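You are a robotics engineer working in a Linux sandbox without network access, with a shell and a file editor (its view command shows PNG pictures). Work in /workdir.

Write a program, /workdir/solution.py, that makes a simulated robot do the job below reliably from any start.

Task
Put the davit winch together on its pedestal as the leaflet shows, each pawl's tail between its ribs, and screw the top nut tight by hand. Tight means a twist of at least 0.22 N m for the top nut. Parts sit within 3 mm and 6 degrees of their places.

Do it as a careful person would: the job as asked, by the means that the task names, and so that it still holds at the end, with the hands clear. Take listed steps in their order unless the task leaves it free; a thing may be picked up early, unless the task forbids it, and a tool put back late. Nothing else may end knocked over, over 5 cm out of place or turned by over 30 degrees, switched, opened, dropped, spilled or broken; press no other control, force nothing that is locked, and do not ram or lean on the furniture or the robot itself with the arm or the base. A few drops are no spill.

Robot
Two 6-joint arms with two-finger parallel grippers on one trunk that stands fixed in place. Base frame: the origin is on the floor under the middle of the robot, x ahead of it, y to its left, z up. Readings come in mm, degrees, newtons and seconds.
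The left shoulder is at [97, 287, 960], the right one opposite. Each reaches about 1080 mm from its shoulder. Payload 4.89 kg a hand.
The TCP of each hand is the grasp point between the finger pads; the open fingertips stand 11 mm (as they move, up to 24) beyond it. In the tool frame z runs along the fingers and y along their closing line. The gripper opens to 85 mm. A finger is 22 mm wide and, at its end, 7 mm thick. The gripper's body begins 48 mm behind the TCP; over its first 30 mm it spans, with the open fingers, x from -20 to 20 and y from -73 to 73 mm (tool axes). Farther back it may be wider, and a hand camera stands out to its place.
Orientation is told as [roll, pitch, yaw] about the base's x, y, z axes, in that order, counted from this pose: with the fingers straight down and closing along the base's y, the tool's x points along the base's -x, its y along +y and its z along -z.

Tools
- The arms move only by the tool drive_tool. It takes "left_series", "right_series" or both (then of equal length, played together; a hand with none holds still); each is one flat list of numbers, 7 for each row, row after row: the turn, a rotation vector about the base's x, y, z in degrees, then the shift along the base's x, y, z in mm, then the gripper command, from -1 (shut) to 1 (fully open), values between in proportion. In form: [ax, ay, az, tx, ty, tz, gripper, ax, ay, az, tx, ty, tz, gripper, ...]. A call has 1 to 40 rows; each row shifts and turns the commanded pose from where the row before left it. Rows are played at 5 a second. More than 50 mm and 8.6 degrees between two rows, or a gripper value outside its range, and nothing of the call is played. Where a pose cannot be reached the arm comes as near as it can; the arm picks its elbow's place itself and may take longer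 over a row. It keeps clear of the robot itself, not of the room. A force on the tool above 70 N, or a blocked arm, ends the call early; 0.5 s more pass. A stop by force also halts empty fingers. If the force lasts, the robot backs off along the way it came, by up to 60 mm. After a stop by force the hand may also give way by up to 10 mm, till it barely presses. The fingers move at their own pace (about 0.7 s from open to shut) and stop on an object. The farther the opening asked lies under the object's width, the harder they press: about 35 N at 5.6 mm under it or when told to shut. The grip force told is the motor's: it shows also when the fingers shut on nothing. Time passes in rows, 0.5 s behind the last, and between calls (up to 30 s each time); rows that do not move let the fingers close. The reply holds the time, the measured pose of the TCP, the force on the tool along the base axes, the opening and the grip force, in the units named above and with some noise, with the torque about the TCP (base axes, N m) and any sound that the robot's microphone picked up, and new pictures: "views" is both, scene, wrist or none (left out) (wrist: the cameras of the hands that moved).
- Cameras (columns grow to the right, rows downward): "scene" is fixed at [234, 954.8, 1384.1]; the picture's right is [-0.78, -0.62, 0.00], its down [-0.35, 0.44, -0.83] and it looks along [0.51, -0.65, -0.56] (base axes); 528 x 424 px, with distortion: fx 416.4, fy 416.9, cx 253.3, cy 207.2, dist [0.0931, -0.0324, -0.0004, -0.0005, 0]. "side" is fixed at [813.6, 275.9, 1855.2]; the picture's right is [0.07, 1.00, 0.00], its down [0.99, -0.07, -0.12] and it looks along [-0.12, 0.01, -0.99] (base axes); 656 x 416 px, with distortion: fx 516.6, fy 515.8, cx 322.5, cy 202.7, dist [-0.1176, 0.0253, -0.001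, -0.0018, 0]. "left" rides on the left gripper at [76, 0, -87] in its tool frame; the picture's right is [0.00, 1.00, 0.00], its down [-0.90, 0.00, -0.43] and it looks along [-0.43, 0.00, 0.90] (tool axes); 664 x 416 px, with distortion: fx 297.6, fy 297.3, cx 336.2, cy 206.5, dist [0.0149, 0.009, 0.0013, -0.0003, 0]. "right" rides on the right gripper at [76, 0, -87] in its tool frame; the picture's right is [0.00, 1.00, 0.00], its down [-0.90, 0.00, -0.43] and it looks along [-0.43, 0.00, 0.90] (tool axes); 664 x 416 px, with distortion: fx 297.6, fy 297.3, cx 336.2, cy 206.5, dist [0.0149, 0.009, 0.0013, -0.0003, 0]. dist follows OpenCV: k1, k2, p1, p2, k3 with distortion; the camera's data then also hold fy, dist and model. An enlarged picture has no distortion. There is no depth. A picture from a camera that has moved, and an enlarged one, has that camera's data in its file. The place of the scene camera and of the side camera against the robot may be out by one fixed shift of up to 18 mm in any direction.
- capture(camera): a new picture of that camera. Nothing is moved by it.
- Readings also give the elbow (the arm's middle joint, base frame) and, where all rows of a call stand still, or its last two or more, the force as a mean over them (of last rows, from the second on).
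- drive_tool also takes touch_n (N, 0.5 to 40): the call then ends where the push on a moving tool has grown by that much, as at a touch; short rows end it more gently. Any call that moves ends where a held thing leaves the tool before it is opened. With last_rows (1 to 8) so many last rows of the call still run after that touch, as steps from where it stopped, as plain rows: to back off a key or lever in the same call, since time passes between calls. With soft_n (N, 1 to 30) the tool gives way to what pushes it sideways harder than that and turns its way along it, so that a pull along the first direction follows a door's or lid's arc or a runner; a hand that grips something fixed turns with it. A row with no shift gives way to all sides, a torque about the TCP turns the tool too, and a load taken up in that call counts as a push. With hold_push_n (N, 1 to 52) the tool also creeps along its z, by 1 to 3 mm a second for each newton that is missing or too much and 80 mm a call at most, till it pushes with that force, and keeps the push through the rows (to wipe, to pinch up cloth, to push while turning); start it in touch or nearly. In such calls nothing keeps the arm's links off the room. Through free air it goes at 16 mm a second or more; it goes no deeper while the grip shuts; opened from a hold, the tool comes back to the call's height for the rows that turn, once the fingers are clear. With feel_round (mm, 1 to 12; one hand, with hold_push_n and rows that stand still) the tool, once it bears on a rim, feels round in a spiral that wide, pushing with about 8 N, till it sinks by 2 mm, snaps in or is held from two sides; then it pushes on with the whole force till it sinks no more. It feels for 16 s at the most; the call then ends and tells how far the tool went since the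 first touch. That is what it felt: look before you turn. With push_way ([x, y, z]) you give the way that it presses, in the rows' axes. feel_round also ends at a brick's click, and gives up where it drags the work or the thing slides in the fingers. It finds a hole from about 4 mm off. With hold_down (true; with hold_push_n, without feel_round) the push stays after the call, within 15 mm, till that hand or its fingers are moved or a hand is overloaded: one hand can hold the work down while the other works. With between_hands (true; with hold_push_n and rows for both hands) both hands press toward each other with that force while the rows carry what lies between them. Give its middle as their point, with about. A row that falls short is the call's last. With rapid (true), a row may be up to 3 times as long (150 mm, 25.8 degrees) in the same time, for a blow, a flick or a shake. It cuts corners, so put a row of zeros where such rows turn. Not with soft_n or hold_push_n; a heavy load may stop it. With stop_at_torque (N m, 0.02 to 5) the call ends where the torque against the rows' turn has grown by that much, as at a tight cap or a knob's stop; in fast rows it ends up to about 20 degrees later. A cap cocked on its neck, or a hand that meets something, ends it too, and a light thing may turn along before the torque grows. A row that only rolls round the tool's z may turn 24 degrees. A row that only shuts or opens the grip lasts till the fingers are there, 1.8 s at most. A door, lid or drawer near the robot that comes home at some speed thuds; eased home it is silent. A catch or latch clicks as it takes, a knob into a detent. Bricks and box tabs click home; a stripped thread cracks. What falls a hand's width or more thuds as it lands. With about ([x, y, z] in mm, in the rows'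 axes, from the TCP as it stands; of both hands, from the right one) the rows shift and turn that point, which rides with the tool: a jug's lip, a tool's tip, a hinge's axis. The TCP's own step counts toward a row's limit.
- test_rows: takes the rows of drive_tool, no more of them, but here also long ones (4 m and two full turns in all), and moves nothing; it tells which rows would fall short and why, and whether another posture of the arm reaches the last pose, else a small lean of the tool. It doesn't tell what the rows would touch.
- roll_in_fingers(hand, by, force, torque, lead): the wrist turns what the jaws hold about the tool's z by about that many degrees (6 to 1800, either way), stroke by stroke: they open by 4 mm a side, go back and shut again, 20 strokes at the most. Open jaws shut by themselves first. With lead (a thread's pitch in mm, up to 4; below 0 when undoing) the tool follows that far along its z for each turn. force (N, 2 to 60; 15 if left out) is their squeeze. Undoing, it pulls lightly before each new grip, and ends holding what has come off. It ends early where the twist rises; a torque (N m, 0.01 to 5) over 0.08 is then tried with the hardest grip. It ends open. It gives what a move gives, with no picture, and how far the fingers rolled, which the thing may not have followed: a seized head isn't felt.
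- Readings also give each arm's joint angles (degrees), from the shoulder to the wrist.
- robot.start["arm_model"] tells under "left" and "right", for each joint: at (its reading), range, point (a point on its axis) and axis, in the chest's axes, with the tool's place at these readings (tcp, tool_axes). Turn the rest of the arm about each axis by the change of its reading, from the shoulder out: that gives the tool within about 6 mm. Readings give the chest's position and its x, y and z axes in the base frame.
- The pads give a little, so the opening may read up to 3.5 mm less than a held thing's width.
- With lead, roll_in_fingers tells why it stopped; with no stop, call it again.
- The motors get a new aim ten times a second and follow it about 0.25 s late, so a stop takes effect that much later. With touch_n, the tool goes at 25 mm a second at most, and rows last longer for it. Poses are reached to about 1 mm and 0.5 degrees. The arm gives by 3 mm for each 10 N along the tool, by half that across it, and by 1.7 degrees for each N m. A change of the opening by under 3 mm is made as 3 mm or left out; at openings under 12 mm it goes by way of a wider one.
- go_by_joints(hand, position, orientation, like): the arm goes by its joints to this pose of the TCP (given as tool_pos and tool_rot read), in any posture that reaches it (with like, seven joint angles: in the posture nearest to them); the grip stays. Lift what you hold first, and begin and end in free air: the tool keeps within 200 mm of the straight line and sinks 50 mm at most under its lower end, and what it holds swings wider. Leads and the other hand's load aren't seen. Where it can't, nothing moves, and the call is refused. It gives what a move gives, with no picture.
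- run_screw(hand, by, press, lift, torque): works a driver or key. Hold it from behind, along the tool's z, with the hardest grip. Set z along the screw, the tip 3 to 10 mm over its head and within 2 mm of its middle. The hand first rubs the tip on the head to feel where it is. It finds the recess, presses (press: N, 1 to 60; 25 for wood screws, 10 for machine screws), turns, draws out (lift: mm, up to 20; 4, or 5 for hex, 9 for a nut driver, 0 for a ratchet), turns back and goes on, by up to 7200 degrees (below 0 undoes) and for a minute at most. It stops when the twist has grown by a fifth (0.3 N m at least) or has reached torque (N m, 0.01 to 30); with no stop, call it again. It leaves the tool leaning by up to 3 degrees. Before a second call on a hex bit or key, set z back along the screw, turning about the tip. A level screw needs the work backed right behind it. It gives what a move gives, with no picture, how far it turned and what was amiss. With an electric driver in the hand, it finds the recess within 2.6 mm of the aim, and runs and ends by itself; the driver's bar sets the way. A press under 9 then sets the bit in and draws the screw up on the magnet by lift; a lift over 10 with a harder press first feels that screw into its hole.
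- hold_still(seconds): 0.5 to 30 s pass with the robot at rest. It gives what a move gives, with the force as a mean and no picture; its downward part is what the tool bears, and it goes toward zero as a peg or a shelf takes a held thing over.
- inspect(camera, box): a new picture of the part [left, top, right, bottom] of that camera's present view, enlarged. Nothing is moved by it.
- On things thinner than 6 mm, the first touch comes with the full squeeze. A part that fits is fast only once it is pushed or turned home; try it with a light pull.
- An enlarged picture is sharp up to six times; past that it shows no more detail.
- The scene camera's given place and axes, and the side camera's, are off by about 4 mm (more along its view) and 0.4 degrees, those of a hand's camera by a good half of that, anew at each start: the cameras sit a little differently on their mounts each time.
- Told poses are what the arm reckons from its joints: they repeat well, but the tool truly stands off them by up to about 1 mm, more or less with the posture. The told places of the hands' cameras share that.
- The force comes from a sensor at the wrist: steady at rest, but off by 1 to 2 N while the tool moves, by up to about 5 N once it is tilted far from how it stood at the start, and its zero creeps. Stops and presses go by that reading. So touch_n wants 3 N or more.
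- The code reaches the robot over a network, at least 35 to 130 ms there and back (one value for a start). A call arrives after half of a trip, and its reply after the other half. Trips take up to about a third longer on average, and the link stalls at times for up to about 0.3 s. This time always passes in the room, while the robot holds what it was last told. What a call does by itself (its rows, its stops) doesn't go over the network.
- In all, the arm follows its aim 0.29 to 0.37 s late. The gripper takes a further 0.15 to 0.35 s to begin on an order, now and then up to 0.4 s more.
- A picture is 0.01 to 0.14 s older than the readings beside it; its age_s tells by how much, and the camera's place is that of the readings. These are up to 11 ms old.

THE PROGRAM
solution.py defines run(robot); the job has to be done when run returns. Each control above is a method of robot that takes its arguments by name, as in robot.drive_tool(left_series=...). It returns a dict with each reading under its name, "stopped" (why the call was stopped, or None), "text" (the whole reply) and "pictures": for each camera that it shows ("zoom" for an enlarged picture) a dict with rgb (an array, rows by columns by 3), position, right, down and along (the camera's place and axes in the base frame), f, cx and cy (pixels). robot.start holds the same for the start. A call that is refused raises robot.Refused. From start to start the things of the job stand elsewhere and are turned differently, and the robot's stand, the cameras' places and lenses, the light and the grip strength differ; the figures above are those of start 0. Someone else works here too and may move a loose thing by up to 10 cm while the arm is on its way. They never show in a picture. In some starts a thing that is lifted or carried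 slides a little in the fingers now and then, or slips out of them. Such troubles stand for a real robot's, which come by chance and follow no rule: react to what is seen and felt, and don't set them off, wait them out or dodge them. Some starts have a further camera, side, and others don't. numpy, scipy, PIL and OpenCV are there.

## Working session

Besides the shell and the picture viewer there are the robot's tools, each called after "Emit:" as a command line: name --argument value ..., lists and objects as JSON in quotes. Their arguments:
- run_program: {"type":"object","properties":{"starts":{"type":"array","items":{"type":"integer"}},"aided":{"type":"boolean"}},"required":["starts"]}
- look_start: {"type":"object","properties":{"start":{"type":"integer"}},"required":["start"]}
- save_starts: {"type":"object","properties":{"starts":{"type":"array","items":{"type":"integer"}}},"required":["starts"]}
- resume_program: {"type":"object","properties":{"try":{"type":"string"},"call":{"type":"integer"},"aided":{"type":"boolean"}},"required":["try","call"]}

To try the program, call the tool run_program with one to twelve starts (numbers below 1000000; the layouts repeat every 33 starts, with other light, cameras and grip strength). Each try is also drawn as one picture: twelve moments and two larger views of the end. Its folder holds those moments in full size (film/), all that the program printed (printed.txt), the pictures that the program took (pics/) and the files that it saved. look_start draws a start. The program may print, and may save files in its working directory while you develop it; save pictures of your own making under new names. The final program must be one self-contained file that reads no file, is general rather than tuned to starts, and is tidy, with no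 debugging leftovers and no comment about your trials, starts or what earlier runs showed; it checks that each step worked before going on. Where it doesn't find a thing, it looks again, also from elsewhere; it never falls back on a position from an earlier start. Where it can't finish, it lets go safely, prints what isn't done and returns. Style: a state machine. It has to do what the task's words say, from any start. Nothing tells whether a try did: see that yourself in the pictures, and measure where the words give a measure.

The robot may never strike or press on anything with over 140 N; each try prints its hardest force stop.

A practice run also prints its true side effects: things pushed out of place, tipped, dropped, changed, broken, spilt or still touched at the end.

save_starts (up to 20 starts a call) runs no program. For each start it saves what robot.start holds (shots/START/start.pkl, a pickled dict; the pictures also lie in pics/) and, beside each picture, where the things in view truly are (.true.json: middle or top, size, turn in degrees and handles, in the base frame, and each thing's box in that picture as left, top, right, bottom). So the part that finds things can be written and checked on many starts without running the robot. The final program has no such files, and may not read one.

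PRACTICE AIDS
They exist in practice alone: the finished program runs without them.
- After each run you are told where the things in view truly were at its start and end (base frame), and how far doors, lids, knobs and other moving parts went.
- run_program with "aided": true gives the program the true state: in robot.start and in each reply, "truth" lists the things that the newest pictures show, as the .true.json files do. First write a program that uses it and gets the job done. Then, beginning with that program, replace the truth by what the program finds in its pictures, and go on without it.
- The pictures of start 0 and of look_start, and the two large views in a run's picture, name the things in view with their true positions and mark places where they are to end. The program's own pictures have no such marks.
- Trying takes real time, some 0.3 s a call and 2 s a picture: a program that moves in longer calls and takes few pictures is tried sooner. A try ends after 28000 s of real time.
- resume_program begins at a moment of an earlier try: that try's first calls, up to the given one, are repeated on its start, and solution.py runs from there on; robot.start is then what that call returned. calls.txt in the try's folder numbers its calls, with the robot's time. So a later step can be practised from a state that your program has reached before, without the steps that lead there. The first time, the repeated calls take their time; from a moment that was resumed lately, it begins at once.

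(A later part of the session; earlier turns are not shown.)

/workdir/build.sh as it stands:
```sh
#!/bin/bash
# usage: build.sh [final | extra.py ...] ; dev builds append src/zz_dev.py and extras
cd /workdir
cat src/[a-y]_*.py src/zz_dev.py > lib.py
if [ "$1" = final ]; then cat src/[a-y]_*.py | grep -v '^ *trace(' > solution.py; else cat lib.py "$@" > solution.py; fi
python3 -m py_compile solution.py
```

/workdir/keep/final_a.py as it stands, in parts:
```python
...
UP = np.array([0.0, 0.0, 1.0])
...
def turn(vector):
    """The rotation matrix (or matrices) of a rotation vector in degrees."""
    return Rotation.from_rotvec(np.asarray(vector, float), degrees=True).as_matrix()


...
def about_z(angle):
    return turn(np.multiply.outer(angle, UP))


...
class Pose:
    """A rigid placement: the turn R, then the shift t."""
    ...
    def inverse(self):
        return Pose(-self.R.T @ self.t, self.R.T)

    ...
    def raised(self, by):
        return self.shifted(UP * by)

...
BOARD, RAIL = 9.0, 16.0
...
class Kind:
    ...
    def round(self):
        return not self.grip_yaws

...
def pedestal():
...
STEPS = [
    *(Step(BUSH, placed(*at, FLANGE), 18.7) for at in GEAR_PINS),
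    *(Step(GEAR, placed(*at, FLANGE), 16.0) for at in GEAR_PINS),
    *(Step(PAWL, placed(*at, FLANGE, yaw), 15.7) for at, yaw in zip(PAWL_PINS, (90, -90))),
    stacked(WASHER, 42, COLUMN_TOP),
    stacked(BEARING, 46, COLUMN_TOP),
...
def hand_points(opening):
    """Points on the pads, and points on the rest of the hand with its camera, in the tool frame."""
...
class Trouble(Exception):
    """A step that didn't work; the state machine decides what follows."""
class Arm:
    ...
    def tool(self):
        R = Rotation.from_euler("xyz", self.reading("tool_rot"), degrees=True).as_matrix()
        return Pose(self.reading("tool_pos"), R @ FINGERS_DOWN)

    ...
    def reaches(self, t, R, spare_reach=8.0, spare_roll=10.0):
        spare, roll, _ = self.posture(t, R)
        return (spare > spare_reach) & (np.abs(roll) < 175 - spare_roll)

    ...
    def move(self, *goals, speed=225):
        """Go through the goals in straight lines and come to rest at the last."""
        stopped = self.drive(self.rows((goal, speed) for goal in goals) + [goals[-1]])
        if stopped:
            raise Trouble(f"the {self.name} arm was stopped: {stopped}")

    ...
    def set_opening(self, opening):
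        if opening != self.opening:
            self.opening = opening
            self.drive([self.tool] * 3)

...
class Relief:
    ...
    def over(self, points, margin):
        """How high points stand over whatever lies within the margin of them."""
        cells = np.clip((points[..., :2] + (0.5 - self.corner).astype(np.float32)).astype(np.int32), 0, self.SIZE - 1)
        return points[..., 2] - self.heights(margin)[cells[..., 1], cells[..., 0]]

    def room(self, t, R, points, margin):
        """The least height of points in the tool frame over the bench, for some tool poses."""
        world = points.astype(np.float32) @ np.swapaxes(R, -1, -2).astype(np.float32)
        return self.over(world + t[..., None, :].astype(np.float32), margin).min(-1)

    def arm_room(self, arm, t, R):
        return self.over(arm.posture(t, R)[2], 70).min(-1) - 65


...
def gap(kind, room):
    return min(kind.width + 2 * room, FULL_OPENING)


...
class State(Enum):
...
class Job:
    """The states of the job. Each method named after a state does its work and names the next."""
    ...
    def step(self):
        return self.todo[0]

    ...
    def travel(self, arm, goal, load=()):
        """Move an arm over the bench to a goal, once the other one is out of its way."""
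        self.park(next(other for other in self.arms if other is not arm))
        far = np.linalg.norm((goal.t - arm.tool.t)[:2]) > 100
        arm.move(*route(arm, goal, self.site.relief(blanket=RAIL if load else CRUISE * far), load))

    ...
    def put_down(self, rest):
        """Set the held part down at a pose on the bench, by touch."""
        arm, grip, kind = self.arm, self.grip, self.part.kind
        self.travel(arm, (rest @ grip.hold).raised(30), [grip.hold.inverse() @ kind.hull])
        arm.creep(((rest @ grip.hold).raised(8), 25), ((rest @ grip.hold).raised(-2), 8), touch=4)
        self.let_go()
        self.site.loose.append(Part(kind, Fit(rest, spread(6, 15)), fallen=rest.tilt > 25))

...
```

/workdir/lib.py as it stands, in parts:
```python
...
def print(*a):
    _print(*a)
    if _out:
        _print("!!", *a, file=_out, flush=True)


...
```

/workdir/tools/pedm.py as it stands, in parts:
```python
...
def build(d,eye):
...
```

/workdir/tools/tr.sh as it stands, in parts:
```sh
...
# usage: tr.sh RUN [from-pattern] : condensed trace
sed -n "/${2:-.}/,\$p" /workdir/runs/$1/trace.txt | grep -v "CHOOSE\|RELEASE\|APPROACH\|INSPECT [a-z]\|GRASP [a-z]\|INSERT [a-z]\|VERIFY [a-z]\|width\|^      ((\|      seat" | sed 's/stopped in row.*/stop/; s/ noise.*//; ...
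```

```bash
cd /workdir
cat > tools/exp_drop.py <<'E'

# ---- experiment: lay small parts on their sides, then let the job recover
PATIENCE = 6
LIMIT = 1500
_dropped, _align, _choose, _finish = set(), Job.align, Job.choose, Job.finish
ORDER = [0, 4, 16, 1, 5]


def _drop(job):
    if id(job.step) in _dropped:
        return _align(job)
    _dropped.add(id(job.step))
    arm, site, grip, kind = job.arm, job.site, job.grip, job.step.kind
    rng = np.random.default_rng(int(abs(arm.tool.t).sum() * 100))
    relief, load = site.relief(), grip.hold.inverse() @ kind.hull
    points = np.vstack([*hand_points(round(arm.width) + 10), load])
    best = None
    for _ in range(600):
        spot = grip.source.t + (site.pedestal.t - grip.source.t) * rng.uniform(0, 0.7) + rng.normal(size=3) * 30
        spot[2] = site.pedestal.t[2] + BOARD
        if relief.over(spot, round(kind.size) + 8) < -1:
            continue
        lean = math.degrees(math.asin(grip.hold.R[2, 0]))
        R = arm.tool.R
        for way in (1, -1):
            Rn = about_z(rng.uniform(-60, 60)) @ turn(R[:, 1] * way * 70) @ R
            if Rn[2, 2] > -0.55:
                continue
            t = spot - Rn @ load.mean(0)
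            t[2] += 4 - relief.room(t[None], Rn[None], points, 8)[0]
            low = (Pose(t, Rn) @ load)[:, 2].min() - spot[2]
            if arm.reaches(t, Rn) and arm.reaches(t + 60 * UP, Rn) and relief.arm_room(arm, t, Rn) > 10 and (best is None or low < best[0] - 3):
                best = low, Pose(t, Rn)
    if best is None:
        print("no drop pose")
        return _align(job)
    job.travel(arm, best[1].raised(40), [load])
    arm.move(best[1], speed=60)
    arm.set_opening(gap(kind, 5))
    arm.move(arm.tool.raised(50), speed=80)
    raise Trouble(f"(dropped the {kind.name} from {best[0]:.0f} mm)")


def _skip(job):
    with suppress(Trouble):
        if job.carrying:
            job.put_down(job.grip.source)
    if len(job.todo) > 1:
        print("SKIPPED", job.todo.pop(0).kind.name)
        job.failures, job.site.mistaken = 0, []
        return State.CHOOSE
    return _finish(job)


def _short(job):
    if len(job.todo) == len(STEPS):
        job.todo = [STEPS[i] for i in ORDER]
    return _choose(job) if job.todo else State.FINISH


Job.align, Job.finish, Job.choose = _drop, _skip, _short
E
./build.sh tools/exp_drop.py
```

```text
(no output)
```

Emit:
run_program --starts '[0,8,9,20]' --aided true

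```text
start 0: the program ran to its end; ended at 900 s after 222 calls; force stops 0; side effects: none; picture: runs/042_start0/film.png
truly, at the start (base frame, mm): winch pedestal middle [761.0, 248.0, 794.0], turned -90.0 degrees; gear bush middle [660.0, 105.0, 742.0], turned -90.0 degrees; winch gear middle [720.0, 105.0, 740.0], turned -90.0 degrees; winch pawl middle [660.0, -7.0, 740.0], turned -90.0 degrees; roller bearing middle [795.0, 100.0, 744.0], turned -90.0 degrees; thrust washer middle [873.0, 100.0, 743.0], turned -90.0 degrees; gear bush middle [660.0, 55.0, 742.0], turned -90.0 degrees; winch gear middle [720.0, 40.0, 740.0], turned -90.0 degrees; winch pawl middle [660.0, -77.0, 740.0], turned -90.0 degrees; roller bearing middle [795.0, 25.0, 744.0], turned -90.0 degrees; thrust washer middle [873.0, 20.0, 743.0], turned -90.0 degrees; bearing spacer middle [725.0, -27.0, 742.0], turned -90.0 degrees; winch drum middle [926.0, 610.0, 777.0], turned 120.0 degrees; lower jaw middle [855.0, 430.0, 745.0], turned -90.0 degrees; stripper ring middle [662.0, 450.0, 740.0], turned -163.0 degrees; upper jaw middle [735.0, 578.0, 744.0], turned -118.0 degrees
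truly, at the end (base frame, mm): 
ALIGN: (dropped the bush from -1 mm)
ALIGN: (dropped the pawl from 1 mm)
GRASP: the pawl isn't in the fingers
APPROACH: there is no way to grip the pawl
APPROACH: there is no way to grip the pawl
APPROACH: there is no way to grip the pawl
APPROACH: there is no way to grip the pawl
APPROACH: there is no way to grip the pawl
SKIPPED pawl
no drop pose
ALIGN: (dropped the bush from -3 mm)
APPROACH: there is no way to grip the bush
APPROACH: there is no way to grip the pawl
APPROACH: there is no way to grip the pawl
APPROACH: there is no way to grip the pawl
APPROACH: there is no way to grip the pawl
APPROACH: there is no way to grip the pawl
APPROACH: there is no way to grip the pawl
APPROACH: there is no way to grip the pawl
Not done: seat the pawl, tighten the top nut with the feeder arm straight
real time 1127 cpu 422

start 8: the program ran to its end; ended at 1140 s after 365 calls; force stops 0; side effects: winch pawl1 on the floor; picture: runs/042_start8/film.png
truly, at the start (base frame, mm): winch pedestal middle [778.0, -57.0, 794.0], turned -89.0 degrees; gear bush middle [660.0, -195.0, 742.0], turned -90.0 degrees; winch gear middle [720.0, -195.0, 740.0], turned -90.0 degrees; winch pawl middle [660.0, -307.0, 740.0], turned -90.0 degrees; roller bearing middle [795.0, -200.0, 744.0], turned -90.0 degrees; thrust washer middle [873.0, -200.0, 743.0], turned -90.0 degrees; gear bush middle [660.0, -245.0, 742.0], turned -90.0 degrees; winch gear middle [720.0, -260.0, 740.0], turned -90.0 degrees; winch pawl middle [660.0, -377.0, 740.0], turned -90.0 degrees; roller bearing middle [795.0, -275.0, 744.0], turned -90.0 degrees; thrust washer middle [873.0, -280.0, 743.0], turned -90.0 degrees; bearing spacer middle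 [725.0, -327.0, 742.0], turned -90.0 degrees; winch drum middle [902.0, 342.0, 777.0], turned -83.0 degrees; lower jaw middle [871.0, 203.0, 742.0], turned 125.0 degrees; stripper ring middle [694.0, 192.0, 740.0], turned 173.0 degrees; upper jaw middle [695.0, 283.0, 744.0], turned -90.0 degrees
truly, at the end (base frame, mm): winch pedestal middle [778.0, -57.0, 794.0], turned -89.0 degrees; gear bush middle [778.0, -23.0, 755.0], turned 57.0 degrees; winch gear middle [720.0, -195.0, 740.0], turned -90.0 degrees; winch pawl middle [660.0, -307.0, 740.0], turned -90.0 degrees; roller bearing middle [795.0, -200.0, 744.0], turned -90.0 degrees; thrust washer middle [873.0, -200.0, 743.0], turned -90.0 degrees; gear bush middle [778.0, -90.0, 755.0], turned -97.0 degrees; winch gear middle [720.0, -260.0, 740.0], turned -90.0 degrees; winch pawl middle [484.0, -38.0, 5.0], turned -171.0 degrees; roller bearing middle [795.0, -275.0, 744.0], turned -90.0 degrees; thrust washer middle [873.0, -280.0, 743.0], turned -90.0 degrees; bearing spacer middle [725.0, -327.0, 742.0], turned -90.0 degrees; winch drum middle [902.0, 342.0, 777.0], turned -83.0 degrees; lower jaw middle [871.0, 203.0, 742.0], turned 125.0 degrees; stripper ring middle [694.0, 192.0, 740.0], turned 173.0 degrees; upper jaw middle [695.0, 283.0, 744.0], turned -90.0 degrees
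ALIGN: (dropped the bush from 0 mm)
ALIGN: (dropped the pawl from 2 mm)
APPROACH: there is no way to grip the pawl
APPROACH: two pictures of the pawl disagree
APPROACH: there is no way to grip the pawl
INSPECT: the pawl isn't where it was
VERIFY: the pawl isn't on its seat
APPROACH: there is no way to grip the pawl
SKIPPED pawl
no drop pose
ALIGN: (dropped the bush from -2 mm)
INSPECT: the pawl isn't where it was
APPROACH: there is no way to grip the pawl
APPROACH: there is no way to grip the pawl
APPROACH: there is no way to grip the pawl
APPROACH: there is no way to grip the pawl
APPROACH: there is no way to grip the pawl
APPROACH: there is no way to grip the pawl
Not done: seat the pawl, tighten the top nut with the feeder arm straight
real time 1317 cpu 423

start 9: the program ran to its end; ended at 680 s after 203 calls; force stops 0; side effects: none; picture: runs/042_start9/film.png
truly, at the start (base frame, mm): winch pedestal middle [834.0, 123.0, 794.0], turned -87.0 degrees; gear bush middle [710.0, -45.0, 742.0], turned -90.0 degrees; winch gear middle [770.0, -45.0, 740.0], turned -90.0 degrees; winch pawl middle [710.0, -157.0, 740.0], turned -90.0 degrees; roller bearing middle [845.0, -50.0, 744.0], turned -90.0 degrees; thrust washer middle [923.0, -50.0, 743.0], turned -90.0 degrees; gear bush middle [710.0, -95.0, 742.0], turned -90.0 degrees; winch gear middle [770.0, -110.0, 740.0], turned -90.0 degrees; winch pawl middle [710.0, -227.0, 740.0], turned -90.0 degrees; roller bearing middle [845.0, -125.0, 744.0], turned -90.0 degrees; thrust washer middle [923.0, -130.0, 743.0], turned -90.0 degrees; bearing spacer middle [775.0, -177.0, 742.0], turned -90.0 degrees; winch drum middle [899.0, 424.0, 780.0], turned -85.0 degrees; lower jaw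 middle [905.0, 280.0, 745.0], turned -90.0 degrees; stripper ring middle [673.0, 223.0, 733.0], turned 49.0 degrees; upper jaw middle [745.0, 433.0, 744.0], turned -90.0 degrees
truly, at the end (base frame, mm): winch pedestal middle [834.0, 123.0, 794.0], turned -87.0 degrees; gear bush middle [833.0, 157.0, 755.0], turned -130.0 degrees; winch gear middle [770.0, -45.0, 740.0], turned -90.0 degrees; winch pawl middle [710.0, -157.0, 740.0], turned -90.0 degrees; roller bearing middle [845.0, -50.0, 744.0], turned -90.0 degrees; thrust washer middle [923.0, -50.0, 743.0], turned -90.0 degrees; gear bush middle [836.0, 89.0, 755.0], turned 115.0 degrees; winch gear middle [770.0, -110.0, 740.0], turned -90.0 degrees; winch pawl middle [796.0, 121.0, 753.0], turned 93.0 degrees; roller bearing middle [845.0, -125.0, 744.0], turned -90.0 degrees; thrust washer middle [923.0, -130.0, 743.0], turned -90.0 degrees; bearing spacer middle [775.0, -177.0, 742.0], turned -90.0 degrees; winch drum middle [899.0, 424.0, 780.0], turned -85.0 degrees; lower jaw middle [905.0, 280.0, 745.0], turned -90.0 degrees; stripper ring middle [673.0, 223.0, 733.0], turned 49.0 degrees; upper jaw middle [745.0, 433.0, 744.0], turned -90.0 degrees
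ALIGN: (dropped the bush from -1 mm)
ALIGN: (dropped the pawl from 4 mm)
ALIGN: (dropped the shaft from 15 mm)
ALIGN: (dropped the bush from -2 mm)
APPROACH: there is no way to grip the pawl
APPROACH: there is no way to grip the pawl
APPROACH: there is no way to grip the pawl
APPROACH: there is no way to grip the pawl
APPROACH: there is no way to grip the pawl
APPROACH: there is no way to grip the pawl
APPROACH: there is no way to grip the pawl
Not done: seat the pawl, tighten the top nut with the feeder arm straight
real time 821 cpu 240

start 20: the program ran to its end; ended at 1044 s after 239 calls; force stops 0; side effects: winch bush0 on the floor; picture: runs/042_start20/film.png
truly, at the start (base frame, mm): winch pedestal middle [642.0, -421.0, 794.0], turned -137.0 degrees; gear bush middle [467.0, -437.0, 742.0], turned 33.0 degrees; winch gear middle [513.0, -505.0, 740.0], turned -135.0 degrees; winch pawl middle [391.0, -542.0, 740.0], turned -135.0 degrees; roller bearing middle [562.0, -562.0, 744.0], turned -135.0 degrees; thrust washer middle [618.0, -617.0, 743.0], turned -135.0 degrees; gear bush middle [435.0, -498.0, 742.0], turned -135.0 degrees; winch gear middle [467.0, -551.0, 740.0], turned -135.0 degrees; winch pawl middle [342.0, -592.0, 740.0], turned -135.0 degrees; roller bearing middle [509.0, -615.0, 744.0], turned -135.0 degrees; thrust washer middle [561.0, -674.0, 743.0], turned -135.0 degrees; bearing spacer middle [423.0, -602.0, 742.0], turned -135.0 degrees; winch drum middle [1011.0, -285.0, 777.0], turned -58.0 degrees; lower jaw middle [838.0, -371.0, 745.0], turned -135.0 degrees; stripper ring middle [813.0, -266.0, 736.0], turned 55.0 degrees; upper jaw middle [833.0, -150.0, 744.0], turned -135.0 degrees
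truly, at the end (base frame, mm): winch pedestal middle [642.0, -421.0, 794.0], turned -137.0 degrees; gear bush middle [96.0, -164.0, 6.0], turned 135.0 degrees; winch gear middle [513.0, -505.0, 740.0], turned -135.0 degrees; winch pawl middle [391.0, -542.0, 740.0], turned -135.0 degrees; roller bearing middle [562.0, -562.0, 744.0], turned -135.0 degrees; thrust washer middle [618.0, -617.0, 743.0], turned -135.0 degrees; gear bush middle [617.0, -444.0, 755.0], turned -113.0 degrees; winch gear middle [467.0, -551.0, 740.0], turned -135.0 degrees; winch pawl middle [504.0, -465.0, 739.0], turned -153.0 degrees; roller bearing middle [509.0, -615.0, 744.0], turned -135.0 degrees; thrust washer middle [561.0, -674.0, 743.0], turned -135.0 degrees; bearing spacer middle [423.0, -602.0, 742.0], turned -135.0 degrees; winch drum middle [1011.0, -285.0, 777.0], turned -58.0 degrees; lower jaw middle [838.0, -371.0, 745.0], turned -135.0 degrees; stripper ring middle [813.0, -266.0, 736.0], turned 55.0 degrees; upper jaw middle [833.0, -150.0, 744.0], turned -135.0 degrees
ALIGN: (dropped the bush from 8 mm)
APPROACH: two pictures of the bush disagree
APPROACH: there is no way to grip the bush
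APPROACH: there is no way to grip the bush
APPROACH: two pictures of the bush disagree
APPROACH: two pictures of the bush disagree
APPROACH: two pictures of the bush disagree
SKIPPED bush
ALIGN: (dropped the pawl from 11 mm)
APPROACH: there is no way to grip the pawl
APPROACH: there is no way to grip the pawl
APPROACH: there is no way to grip the pawl
APPROACH: there is no way to grip the pawl
APPROACH: there is no way to grip the pawl
APPROACH: there is no way to grip the pawl
SKIPPED pawl
no drop pose
APPROACH: two pictures of the bush disagree
ALIGN: (dropped the bush from -3 mm)
APPROACH: there is no way to grip the pawl
APPROACH: there is no way to grip the pawl
APPROACH: there is no way to grip the pawl
APPROACH: there is no way to grip the pawl
APPROACH: there is no way to grip the pawl
APPROACH: there is no way to grip the pawl
APPROACH: there is no way to grip the pawl
Not done: seat the pawl, tighten the top nut with the feeder arm straight
real time 1363 cpu 562
```

```bash
cd /workdir && cp keep/final_a.py solution.py
for s in 0 8 9 20; do echo "=== $s"; grep -v "CHOOSE\|RELEASE\|RECOVER\|pedestal\|seat \[\|width\|^      ((\|^      ()\|INSPECT [a-z]\|APPROACH [a-z]\|SEARCH" runs/042_start$s/trace.txt | sed -n '/dropped/,$p' | sed 's/stopped in row.*/stop/; s/  */ /g' | cut -c1-100 | uniq | awk '!/no way/ || !s[$0]++' | head -44 | tr '\n' '|'; echo; done
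```

```text
=== 0
!! ALIGN: (dropped the bush from -1 mm)| left lean 20.00 cost 1.14 drop 0.00 | at [-168.58 2.31 2.06] tilt 0.07|[60] t171 GRASP bush| left lean 20.00 cost 0.58 drop 0.00 | miss [ 0.11 -0.72 0.16 -0.24 -0.09 0.04] (0.00 -0.70 -0.10) None|[64] t181 ALIGN bush| held 0.84 [-1.01 -0.31 0.37 -0. -0.22 -0. ] [0.07 0.12 0.41 0.2 0.29 3. ]|[67] t185 INSERT bush| short [ 0.01 0.38 21.56] [ 0.01 -0.02 0.66 0.07 0.15 -0.07] (0.10 -0.80 0.70) stop|[71] t194 VERIFY bush| sits 0.94 [ 0.32 0.26 -0.59 0.08 -0.02 4.73]| right lean 20.00 cost 2.24 drop 0.00 | at [-109.91 -325.27 10.31] tilt 1.31|[79] t216 GRASP pawl| right lean 20.00 cost 2.08 drop 0.00 | miss [-0.13 -0.22 -0.26 -0.06 0.01 -0.17] (0.30 -0.40 -0.40) None|[82] t224 ALIGN pawl|!! ALIGN: (dropped the pawl from 1 mm)| left lean 40.00 cost 2.86 drop 0.00 relay| at [-169.25 -206.2 6.34] tilt 89.90|[136] t390 GRASP pawl| left lean 50.00 cost 3.40 drop 0.00 relay| miss [ 0.49 -0.11 -0.02 0.03 0.23 0.15] (0.00 0.20 -0.50) None|!! GRASP: the pawl isn't in the fingers|!! APPROACH: there is no way to grip the pawl|!! SKIPPED pawl| left lean 10.00 cost 0.82 drop 2.00 | at [ -29.85 -349.83 58.73] tilt 0.23|[154] t546 GRASP shaft| left lean 10.00 cost 0.77 drop 2.00 | miss [ 0. -0.11 0.88 0.16 0.16 0.03] (-0.70 -0.50 0.00) None|[157] t554 ALIGN shaft|!! no drop pose| held 0.85 [ 0.34 -0.07 -0.59 -0.1 -0.12 -0.02] [0.1 0.11 0.2 0.33 0.32 3. ]|[160] t560 INSERT shaft| short [-0.51 0.2 51.66] [-0.01 0.3 -0.04 -0.15 -0.13 0.01] (0.10 -0.20 -1.80) None|[165] t570 VERIFY shaft| sits 0.90 [-0.12 0.04 -0. -0.33 0.1 -0.09]| left lean 40.00 cost 1.23 drop 0.00 | at [-109.83 -150.22 8.81] tilt 0.13|[172] t585 GRASP bush| left lean 40.00 cost 1.18 drop 0.00 | miss [-0.64 -0.12 0.18 0.03 0.15 -0.13] (-0.50 -0.40 -0.40) None|
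=== 8
!! ALIGN: (dropped the bush from 0 mm)| right lean 20.00 cost 0.75 drop 0.00 | at [-185.01 -125.61 1.13] tilt 0.03|[62] t171 GRASP bush| right lean 20.00 cost 0.72 drop 0.00 | miss [-0.8 0.23 -0.2 -0.05 0.1 0.03] (0.40 1.00 0.50) None|[65] t179 ALIGN bush| held 0.94 [ 0.45 -0.72 -0.06 0.02 -0.05 0.01] [0.07 0.11 0.34 0.2 0.28 3. ]|[68] t184 INSERT bush| short [ 0.21 -0.37 22.05] [ 0.31 -0.27 0.35 0.04 -0.18 0. ] (-0.30 1.00 1.60) stop|[73] t194 VERIFY bush| sits 0.99 [ 0.02 0.3 0.51 -0.12 0.06 0.39]| right lean 20.00 cost 1.84 drop 0.00 | at [-109.92 -325.04 9.56] tilt 0.26|[80] t210 GRASP pawl| right lean 20.00 cost 1.75 drop 0.00 | miss [ 0.37 0.2 0.96 -0.16 -0.05 0.11] (0.60 0.40 -0.10) None|[83] t217 ALIGN pawl| SOUND 86 (heard: thud)|!! ALIGN: (dropped the pawl from 2 mm)|!! APPROACH: there is no way to grip the pawl| right lean 30.00 cost 3.03 drop 0.00 relay|!! APPROACH: two pictures of the pawl disagree|!! INSPECT: the pawl isn't where it was|[243] t674 VERIFY pawl| sits 0.13 [-0.78 -0.2 0.92 0.49 -3.44 4.62]| sits 0.21 [ 0.48 -0.5 -7.14 1.93 1.9 -3.49]| sits 0.26 [ 1.49 -1.84 -6.6 2.29 3.25 1.04]|!! VERIFY: the pawl isn't on its seat|!! SKIPPED pawl| right lean 10.00 cost 0.90 drop 2.00 | at [ -30.03 -350.31 59.25] tilt 0.07|[299] t856 GRASP shaft| right lean 10.00 cost 0.80 drop 2.00 | miss [ 0.26 -0.57 0.38 -0.27 0.16 -0.17] (0.40 1.30 0.90) None|[302] t864 ALIGN shaft|!! no drop pose| held 0.86 [ 0.14 0.39 -0.58 0.47 0.09 0.08] [0.08 0.12 0.19 0.27 0.34 3. ]|[305] t870 INSERT shaft| short [ 0.43 0.49 50.65] [ 0.53 -0.21 0.65 -0.12 0.06 0.02] (-0.10 0.60 -0.30) None|[310] t880 VERIFY shaft| sits 0.88 [ 0.06 0.19 0.47 -0.11 -0.03 -0.05]| right lean 40.00 cost 1.43 drop 0.00 | at [-109.95 -200.37 8.96] tilt 0.02|
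=== 9
!! ALIGN: (dropped the bush from -1 mm)| left lean 20.00 cost 0.80 drop 0.00 | at [-116.94 -81.74 1.04] tilt 0.12|[61] t168 GRASP bush| left lean 20.00 cost 0.76 drop 0.00 | miss [-0.05 0.68 1.03 -0.05 0.06 0.21] (-0.40 0.70 0.30) None|[64] t176 ALIGN bush| held 0.94 [ 0.25 -0.21 -0.21 0.03 0.1 0.01] [0.07 0.1 0.36 0.2 0.27 3. ]|[67] t184 INSERT bush| short [-0.05 0.22 21.47] [-0.25 0.42 0.57 0.01 -0.02 0. ] (1.50 -0.70 1.40) stop|[72] t194 VERIFY bush| sits 0.93 [-0.04 0.15 -0.93 0.27 0.03 -4.82]| right lean 20.00 cost 1.93 drop 0.00 | at [-109.81 -324.52 9.09] tilt 0.26|[80] t216 GRASP pawl| right lean 20.00 cost 1.80 drop 0.00 | miss [-0.14 -0.04 0.49 0.07 -0.16 -0.06] (-0.20 -0.40 1.20) None|[83] t224 ALIGN pawl|!! ALIGN: (dropped the pawl from 4 mm)| left lean 0.00 cost 2.17 drop 0.00 | at [-170.47 -278.74 0.73] tilt 0.14|[99] t270 GRASP pawl| right lean 20.00 cost 1.92 drop 0.00 | miss [-0.84 0.55 -0.03 0.21 -0.02 -0.19] (0.00 -0.20 0.30) None|[105] t292 ALIGN pawl| held 0.95 [-0.1 -0.6 -0.14 -0.16 -0.22 0.52] [0.14 0.09 0.48 0.4 0.25 0.23]|[108] t300 INSERT pawl| short [-0.09 0.25 19.02] [ 0.21 0.45 0.52 -0.11 0.34 -0.22] (0.30 0.50 0.60) stop|[114] t312 VERIFY pawl| sits 0.86 [-0.13 0.21 -0.19 -0.26 -0.13 0.92]| right lean 30.00 cost 1.11 drop 2.00 | at [ -30.38 -349.76 59.17] tilt 0.49|[121] t326 GRASP shaft| right lean 30.00 cost 1.06 drop 2.00 | miss [ 0.13 -0.37 0.78 -0.22 -0.05 0.12] (0.00 0.20 -0.50) None|[124] t334 ALIGN shaft|!! ALIGN: (dropped the shaft from 15 mm)| right lean 40.00 cost 1.84 drop 2.00 | at [-103.92 -363.24 21.06] tilt 84.10|[139] t379 GRASP shaft| right lean 40.00 cost 2.17 drop 0.00 | miss [ 0.13 -0.96 0.12 0.05 -0.01 0.08] (0.30 1.20 0.50) None|[142] t387 ALIGN shaft| held 0.93 [-0.11 -0.19 -1.04 -0.03 -1.59 -0.03] [0.06 0.16 0.19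 0.73 0.31 3. ]|
=== 20
!! ALIGN: (dropped the bush from 8 mm)| right lean 60.00 cost 3.19 drop 4.00 |!! APPROACH: two pictures of the bush disagree|!! APPROACH: there is no way to grip the bush| right lean 50.00 cost 2.69 drop 0.00 |!! APPROACH: two pictures of the bush disagree| right lean 30.00 cost 1.49 drop 0.00 |!! APPROACH: two pictures of the bush disagree| right lean 20.00 cost 1.56 drop 0.00 |!! APPROACH: two pictures of the bush disagree|!! SKIPPED bush| right lean 20.00 cost 2.11 drop 0.00 | at [-109.56 -324.53 9.26] tilt 0.90|[111] t400 GRASP pawl| right lean 20.00 cost 1.74 drop 0.00 | miss [-0.62 -0.41 0.87 -0.09 0.06 0.15] (0.40 0.00 -0.10) None|[114] t408 ALIGN pawl|!! ALIGN: (dropped the pawl from 11 mm)|!! APPROACH: there is no way to grip the pawl|!! SKIPPED pawl| right lean 10.00 cost 0.85 drop 2.00 | at [ -29.88 -349.81 59.11] tilt 0.05|[171] t712 GRASP shaft| right lean 10.00 cost 0.77 drop 2.00 | miss [-0.26 -0.16 0.31 0.04 -0.32 0.21] (-0.20 -0.60 0.10) None|[174] t719 ALIGN shaft|!! no drop pose| held 0.87 [ 0.18 0.21 -0.21 -0.05 0.01 -0.01] [0.07 0.12 0.19 0.27 0.36 3. ]|[177] t725 INSERT shaft| short [-0. -0.07 51.31] [ 0.7 -0.97 0.21 0.25 0.23 -0.07] (-0.30 0.20 -1.40) None|[182] t736 VERIFY shaft| sits 0.89 [ 0.41 0. 0.03 -0.06 0.16 0.06]| right lean 40.00 cost 1.72 drop 0.00 |!! APPROACH: two pictures of the bush disagree| right lean 40.00 cost 1.44 drop 0.00 | at [-109.62 -199.81 9.29] tilt 0.04|[193] t780 GRASP bush| right lean 40.00 cost 1.33 drop 0.00 | miss [ 0.03 0.22 0.3 -0.09 0.13 -0. ] (0.20 0.60 0.10) None|[196] t788 ALIGN bush|!! ALIGN: (dropped the bush from -3 mm)| right lean 50.00 cost 3.58 drop 0.00 | at [-162.21 -116.21 6.34] tilt 89.94|[211] t830 GRASP bush|
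```

```bash
cd /workdir && sed -n '/dropped the pawl/,/SKIPPED/p' runs/042_start0/trace.txt | cut -c1-210 | grep -v "RECOVER\|CHOOSE" | head -60 | tail -48; python3 - <<'E'
import cv2,glob,numpy as np,os,pickle
ims=[]
for run,calls in (('042_start0',range(128,146)),('042_start20',range(119,135))):
    f=open(f'/workdir/runs/{run}/log.pkl','rb'); i=0; k=0
    while i<150:
        n,kw,r=pickle.load(f)
        if i in calls and n=='inspect' and k<6:
            im=cv2.resize(cv2.imdecode(np.frombuffer(r['pictures']['zoom']['png'],np.uint8),1)[...,::-1].copy(),(400,250)); cv2.putText(im,run[4:]+' '+str(i),(4,20),0,0.6,(0,255,255),2); ims.append(im); k+=1
        i+=1
while len(ims)%3: ims.append(ims[0]*0)
cv2.imwrite('v/a.png',np.vstack([np.hstack(ims[i:i+3]) for i in range(0,len(ims),3)]))
E
```

```text
      ((0.31 pawl [-190. -225.   16.] 90) (0.29 pawl [-188. -212.   14.] 78) (0.29 pawl [-170. -205.   15.] 90) (0.22 pawl [ -40. -288.   10.] 12))
      ((0.26 pawl [-166. -204.   16.] 90) (0.26 pawl [-166. -204.   16.] 90) (0.22 pawl [ -5. -33.   9.] 0))
      ()
      ((0.12 pawl [-110. -151.    9.] 0) (0.11 pawl [-180. -214.    9.] 0) (0.11 pawl [-0. 27.  9.] 0) (0.10 pawl [-180. -214.    9.] 0))
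      ((0.06 pawl [ 101. -338.    9.] 0) (0.06 pawl [ 126. -361.    9.] 12) (0.06 pawl [ 127. -364.   10.] 12) (0.06 pawl [ 101. -338.    9.] 0))
      ((0.42 pawl [ 186. -149.    9.] 0) (0.38 pawl [ 182. -157.    9.] 0) (0.32 pawl [ 183. -202.    9.] 0) (0.26 pawl [ 111. -345.    9.] 0))
      ((0.27 pawl [-16. -45.   9.] 0))
      ((0.22 pawl [-200. -450.   15.] 90) (0.22 pawl [-200. -468.   16.] 90) (0.06 pawl [-176. -582.   13.] 78))
      ((0.26 pawl [-136.  369.    9.] 0))
      ()
      ((0.31 pawl [-14.  20.   9.] 0))
      ((0.17 pawl [104. 385.   9.] 0))
      ((0.26 pawl [146. 290.   9.] 0) (0.11 pawl [120. 301.   9.] 12) (0.10 pawl [120. 301.  10.] 12))
      ((0.30 pawl [-92. 622.  16.] 90) (0.25 pawl [-72. 609.  16.] 90) (0.07 pawl [  3. 622.  17.] 96) (0.07 pawl [ -6. 750.   9.] 0))
      ((0.32 pawl [ 63. 622.  14.] 84) (0.32 pawl [ 64. 621.  16.] 90) (0.31 pawl [ 45. 623.  15.] 84) (0.30 pawl [ 30. 621.  16.] 90))
      ((0.28 pawl [-188. -212.   14.] 78) (0.27 pawl [-16. -45.   9.] 0) (0.27 pawl [-190. -225.   16.] 90) (0.26 pawl [-170. -205.   15.] 90))
[129] t357 INSPECT pawl
      ((0.86 [ 0.1  -1.44 -7.36] 89.30) (0.86 [ 0.1  -1.44 -7.36] 89.30) (0.86 [ 0.11 -1.43 -7.39] 89.38))
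[132] t373 APPROACH pawl
      left lean 40.00 cost 2.86 drop 0.00 relay
      ((0.86 0.62 4.78) (0.86 0.62 4.78) (0.86 0.62 4.98) (0.62 0.18 1.56))
      at [-169.25 -206.2     6.34] tilt 89.90
[136] t390 GRASP pawl
      left lean 50.00 cost 3.40 drop 0.00 relay
      miss [ 0.49 -0.11 -0.02  0.03  0.23  0.15] (0.00 0.20 -0.50) None
      width 19.60 0.50 (0.50 0.30 0.30)
!! GRASP: the pawl isn't in the fingers
[139] t399 INSPECT pawl
      ((0.80 [-1.35 -2.99 -1.63] 89.67) (0.79 [-1.36 -2.98 -1.62] 89.68) (0.79 [-1.36 -2.98 -1.62] 89.68))
[141] t402 APPROACH pawl
!! APPROACH: there is no way to grip the pawl
[141] t402 INSPECT pawl
      ((0.84 [-0.09 -0.04  0.7 ] 90.10) (0.84 [-0.09 -0.04  0.7 ] 90.10) (0.60 [-20.29  -7.12   4.44] 107.09))
[143] t428 APPROACH pawl
!! APPROACH: there is no way to grip the pawl
[143] t428 INSPECT pawl
      ((0.74 [-0.04  0.17  0.93] 90.17) (0.74 [-0.04  0.17  0.94] 90.19) (0.74 [-0.03  0.17  0.92] 90.18))
[145] t454 APPROACH pawl
!! APPROACH: there is no way to grip the pawl
[145] t454 INSPECT pawl
      ((0.80 [ 0.47 -0.14 -1.59] 89.68) (0.80 [ 0.48 -0.15 -1.6 ] 89.70) (0.79 [ 0.47 -0.15 -1.59] 89.69))
[147] t486 APPROACH pawl
!! APPROACH: there is no way to grip the pawl
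[147] t486 INSPECT pawl
      ((0.85 [-0.24  0.08  0.5 ] 90.21) (0.85 [-0.24  0.07  0.49] 90.21) (0.85 [-0.24  0.07  0.49] 90.21))
[149] t511 APPROACH pawl
!! APPROACH: there is no way to grip the pawl
!! SKIPPED pawl
```

View /workdir/v/a.png

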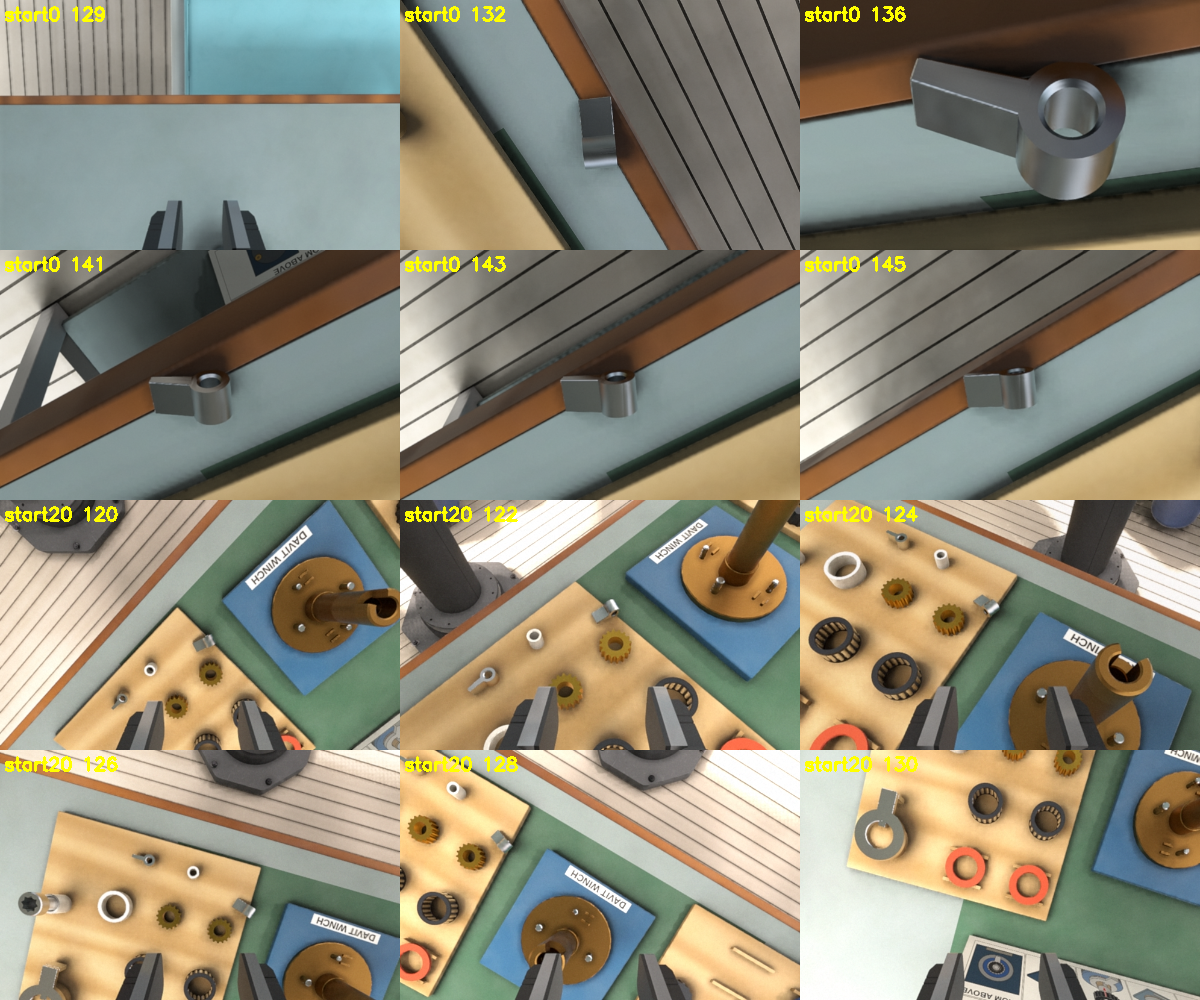

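```bash
cd /workdir; ls; cat build.sh; wc -l src/*.py; diff -rq src keep/src_a; cmp solution.py keep/final_a.py
```

```text
__pycache__
build.sh
keep
lib.py
pics
runs
shots
solution.py
src
start0
tools
v
#!/bin/bash
# usage: build.sh [final | extra.py ...] ; dev builds append src/zz_dev.py and extras
cd /workdir
cat src/[a-y]_*.py src/zz_dev.py > lib.py
if [ "$1" = final ]; then cat src/[a-y]_*.py | grep -v '^ *trace(' > solution.py; else cat lib.py "$@" > solution.py; fi
python3 -m py_compile solution.py
   219 src/a_geometry.py
   273 src/b_parts.py
   261 src/c_vision.py
   223 src/d_robot.py
   332 src/e_site.py
   249 src/f_plan.py
   559 src/g_job.py
   142 src/zz_dev.py
  2258 total
Files src/e_site.py and keep/src_a/e_site.py differ
```

```bash
cd /workdir; diff src/e_site.py keep/src_a/e_site.py; ./build.sh final; cp solution.py keep/final_b.py; cp -r src keep/src_b; wc -l solution.py; grep -n "trace\|open(\|pickle\|truth" solution.py | head
```

```text
266,269c266
<     """The fit of a part in the fingers, where it may have slid, or swung about their closing line.
< 
<     A flat ring looks much the same tipped towards the camera or away, so in doubt it hasn't swung.
<     """
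---
>     """The fit of a part in the fingers, where it may have slid, or swung about their closing line."""
272d268
<     prior = Fit(expected, spread((2.5, 1, 2.5), (3, 8, 3), axes))
274,276c270
<     unswung = view.locate(kind.body, Fit(expected, spread(2.5, (0.3, 0.3, 8))), 3, kind.phases(expected), others, 200)
<     fits = view.fits(kind.body, prior, 10, guesses, others) + [view.refine(kind.body, unswung.pose, prior, others, 4)]
<     return max(fits, key=lambda fit: fit.support - 0.004 * angle_between(fit.pose.R[:, 2], expected.R[:, 2]))
---
>     return view.locate(kind.body, Fit(expected, spread((2.5, 1, 2.5), (3, 8, 3), axes)), 10, guesses, others)
2094 solution.py
```

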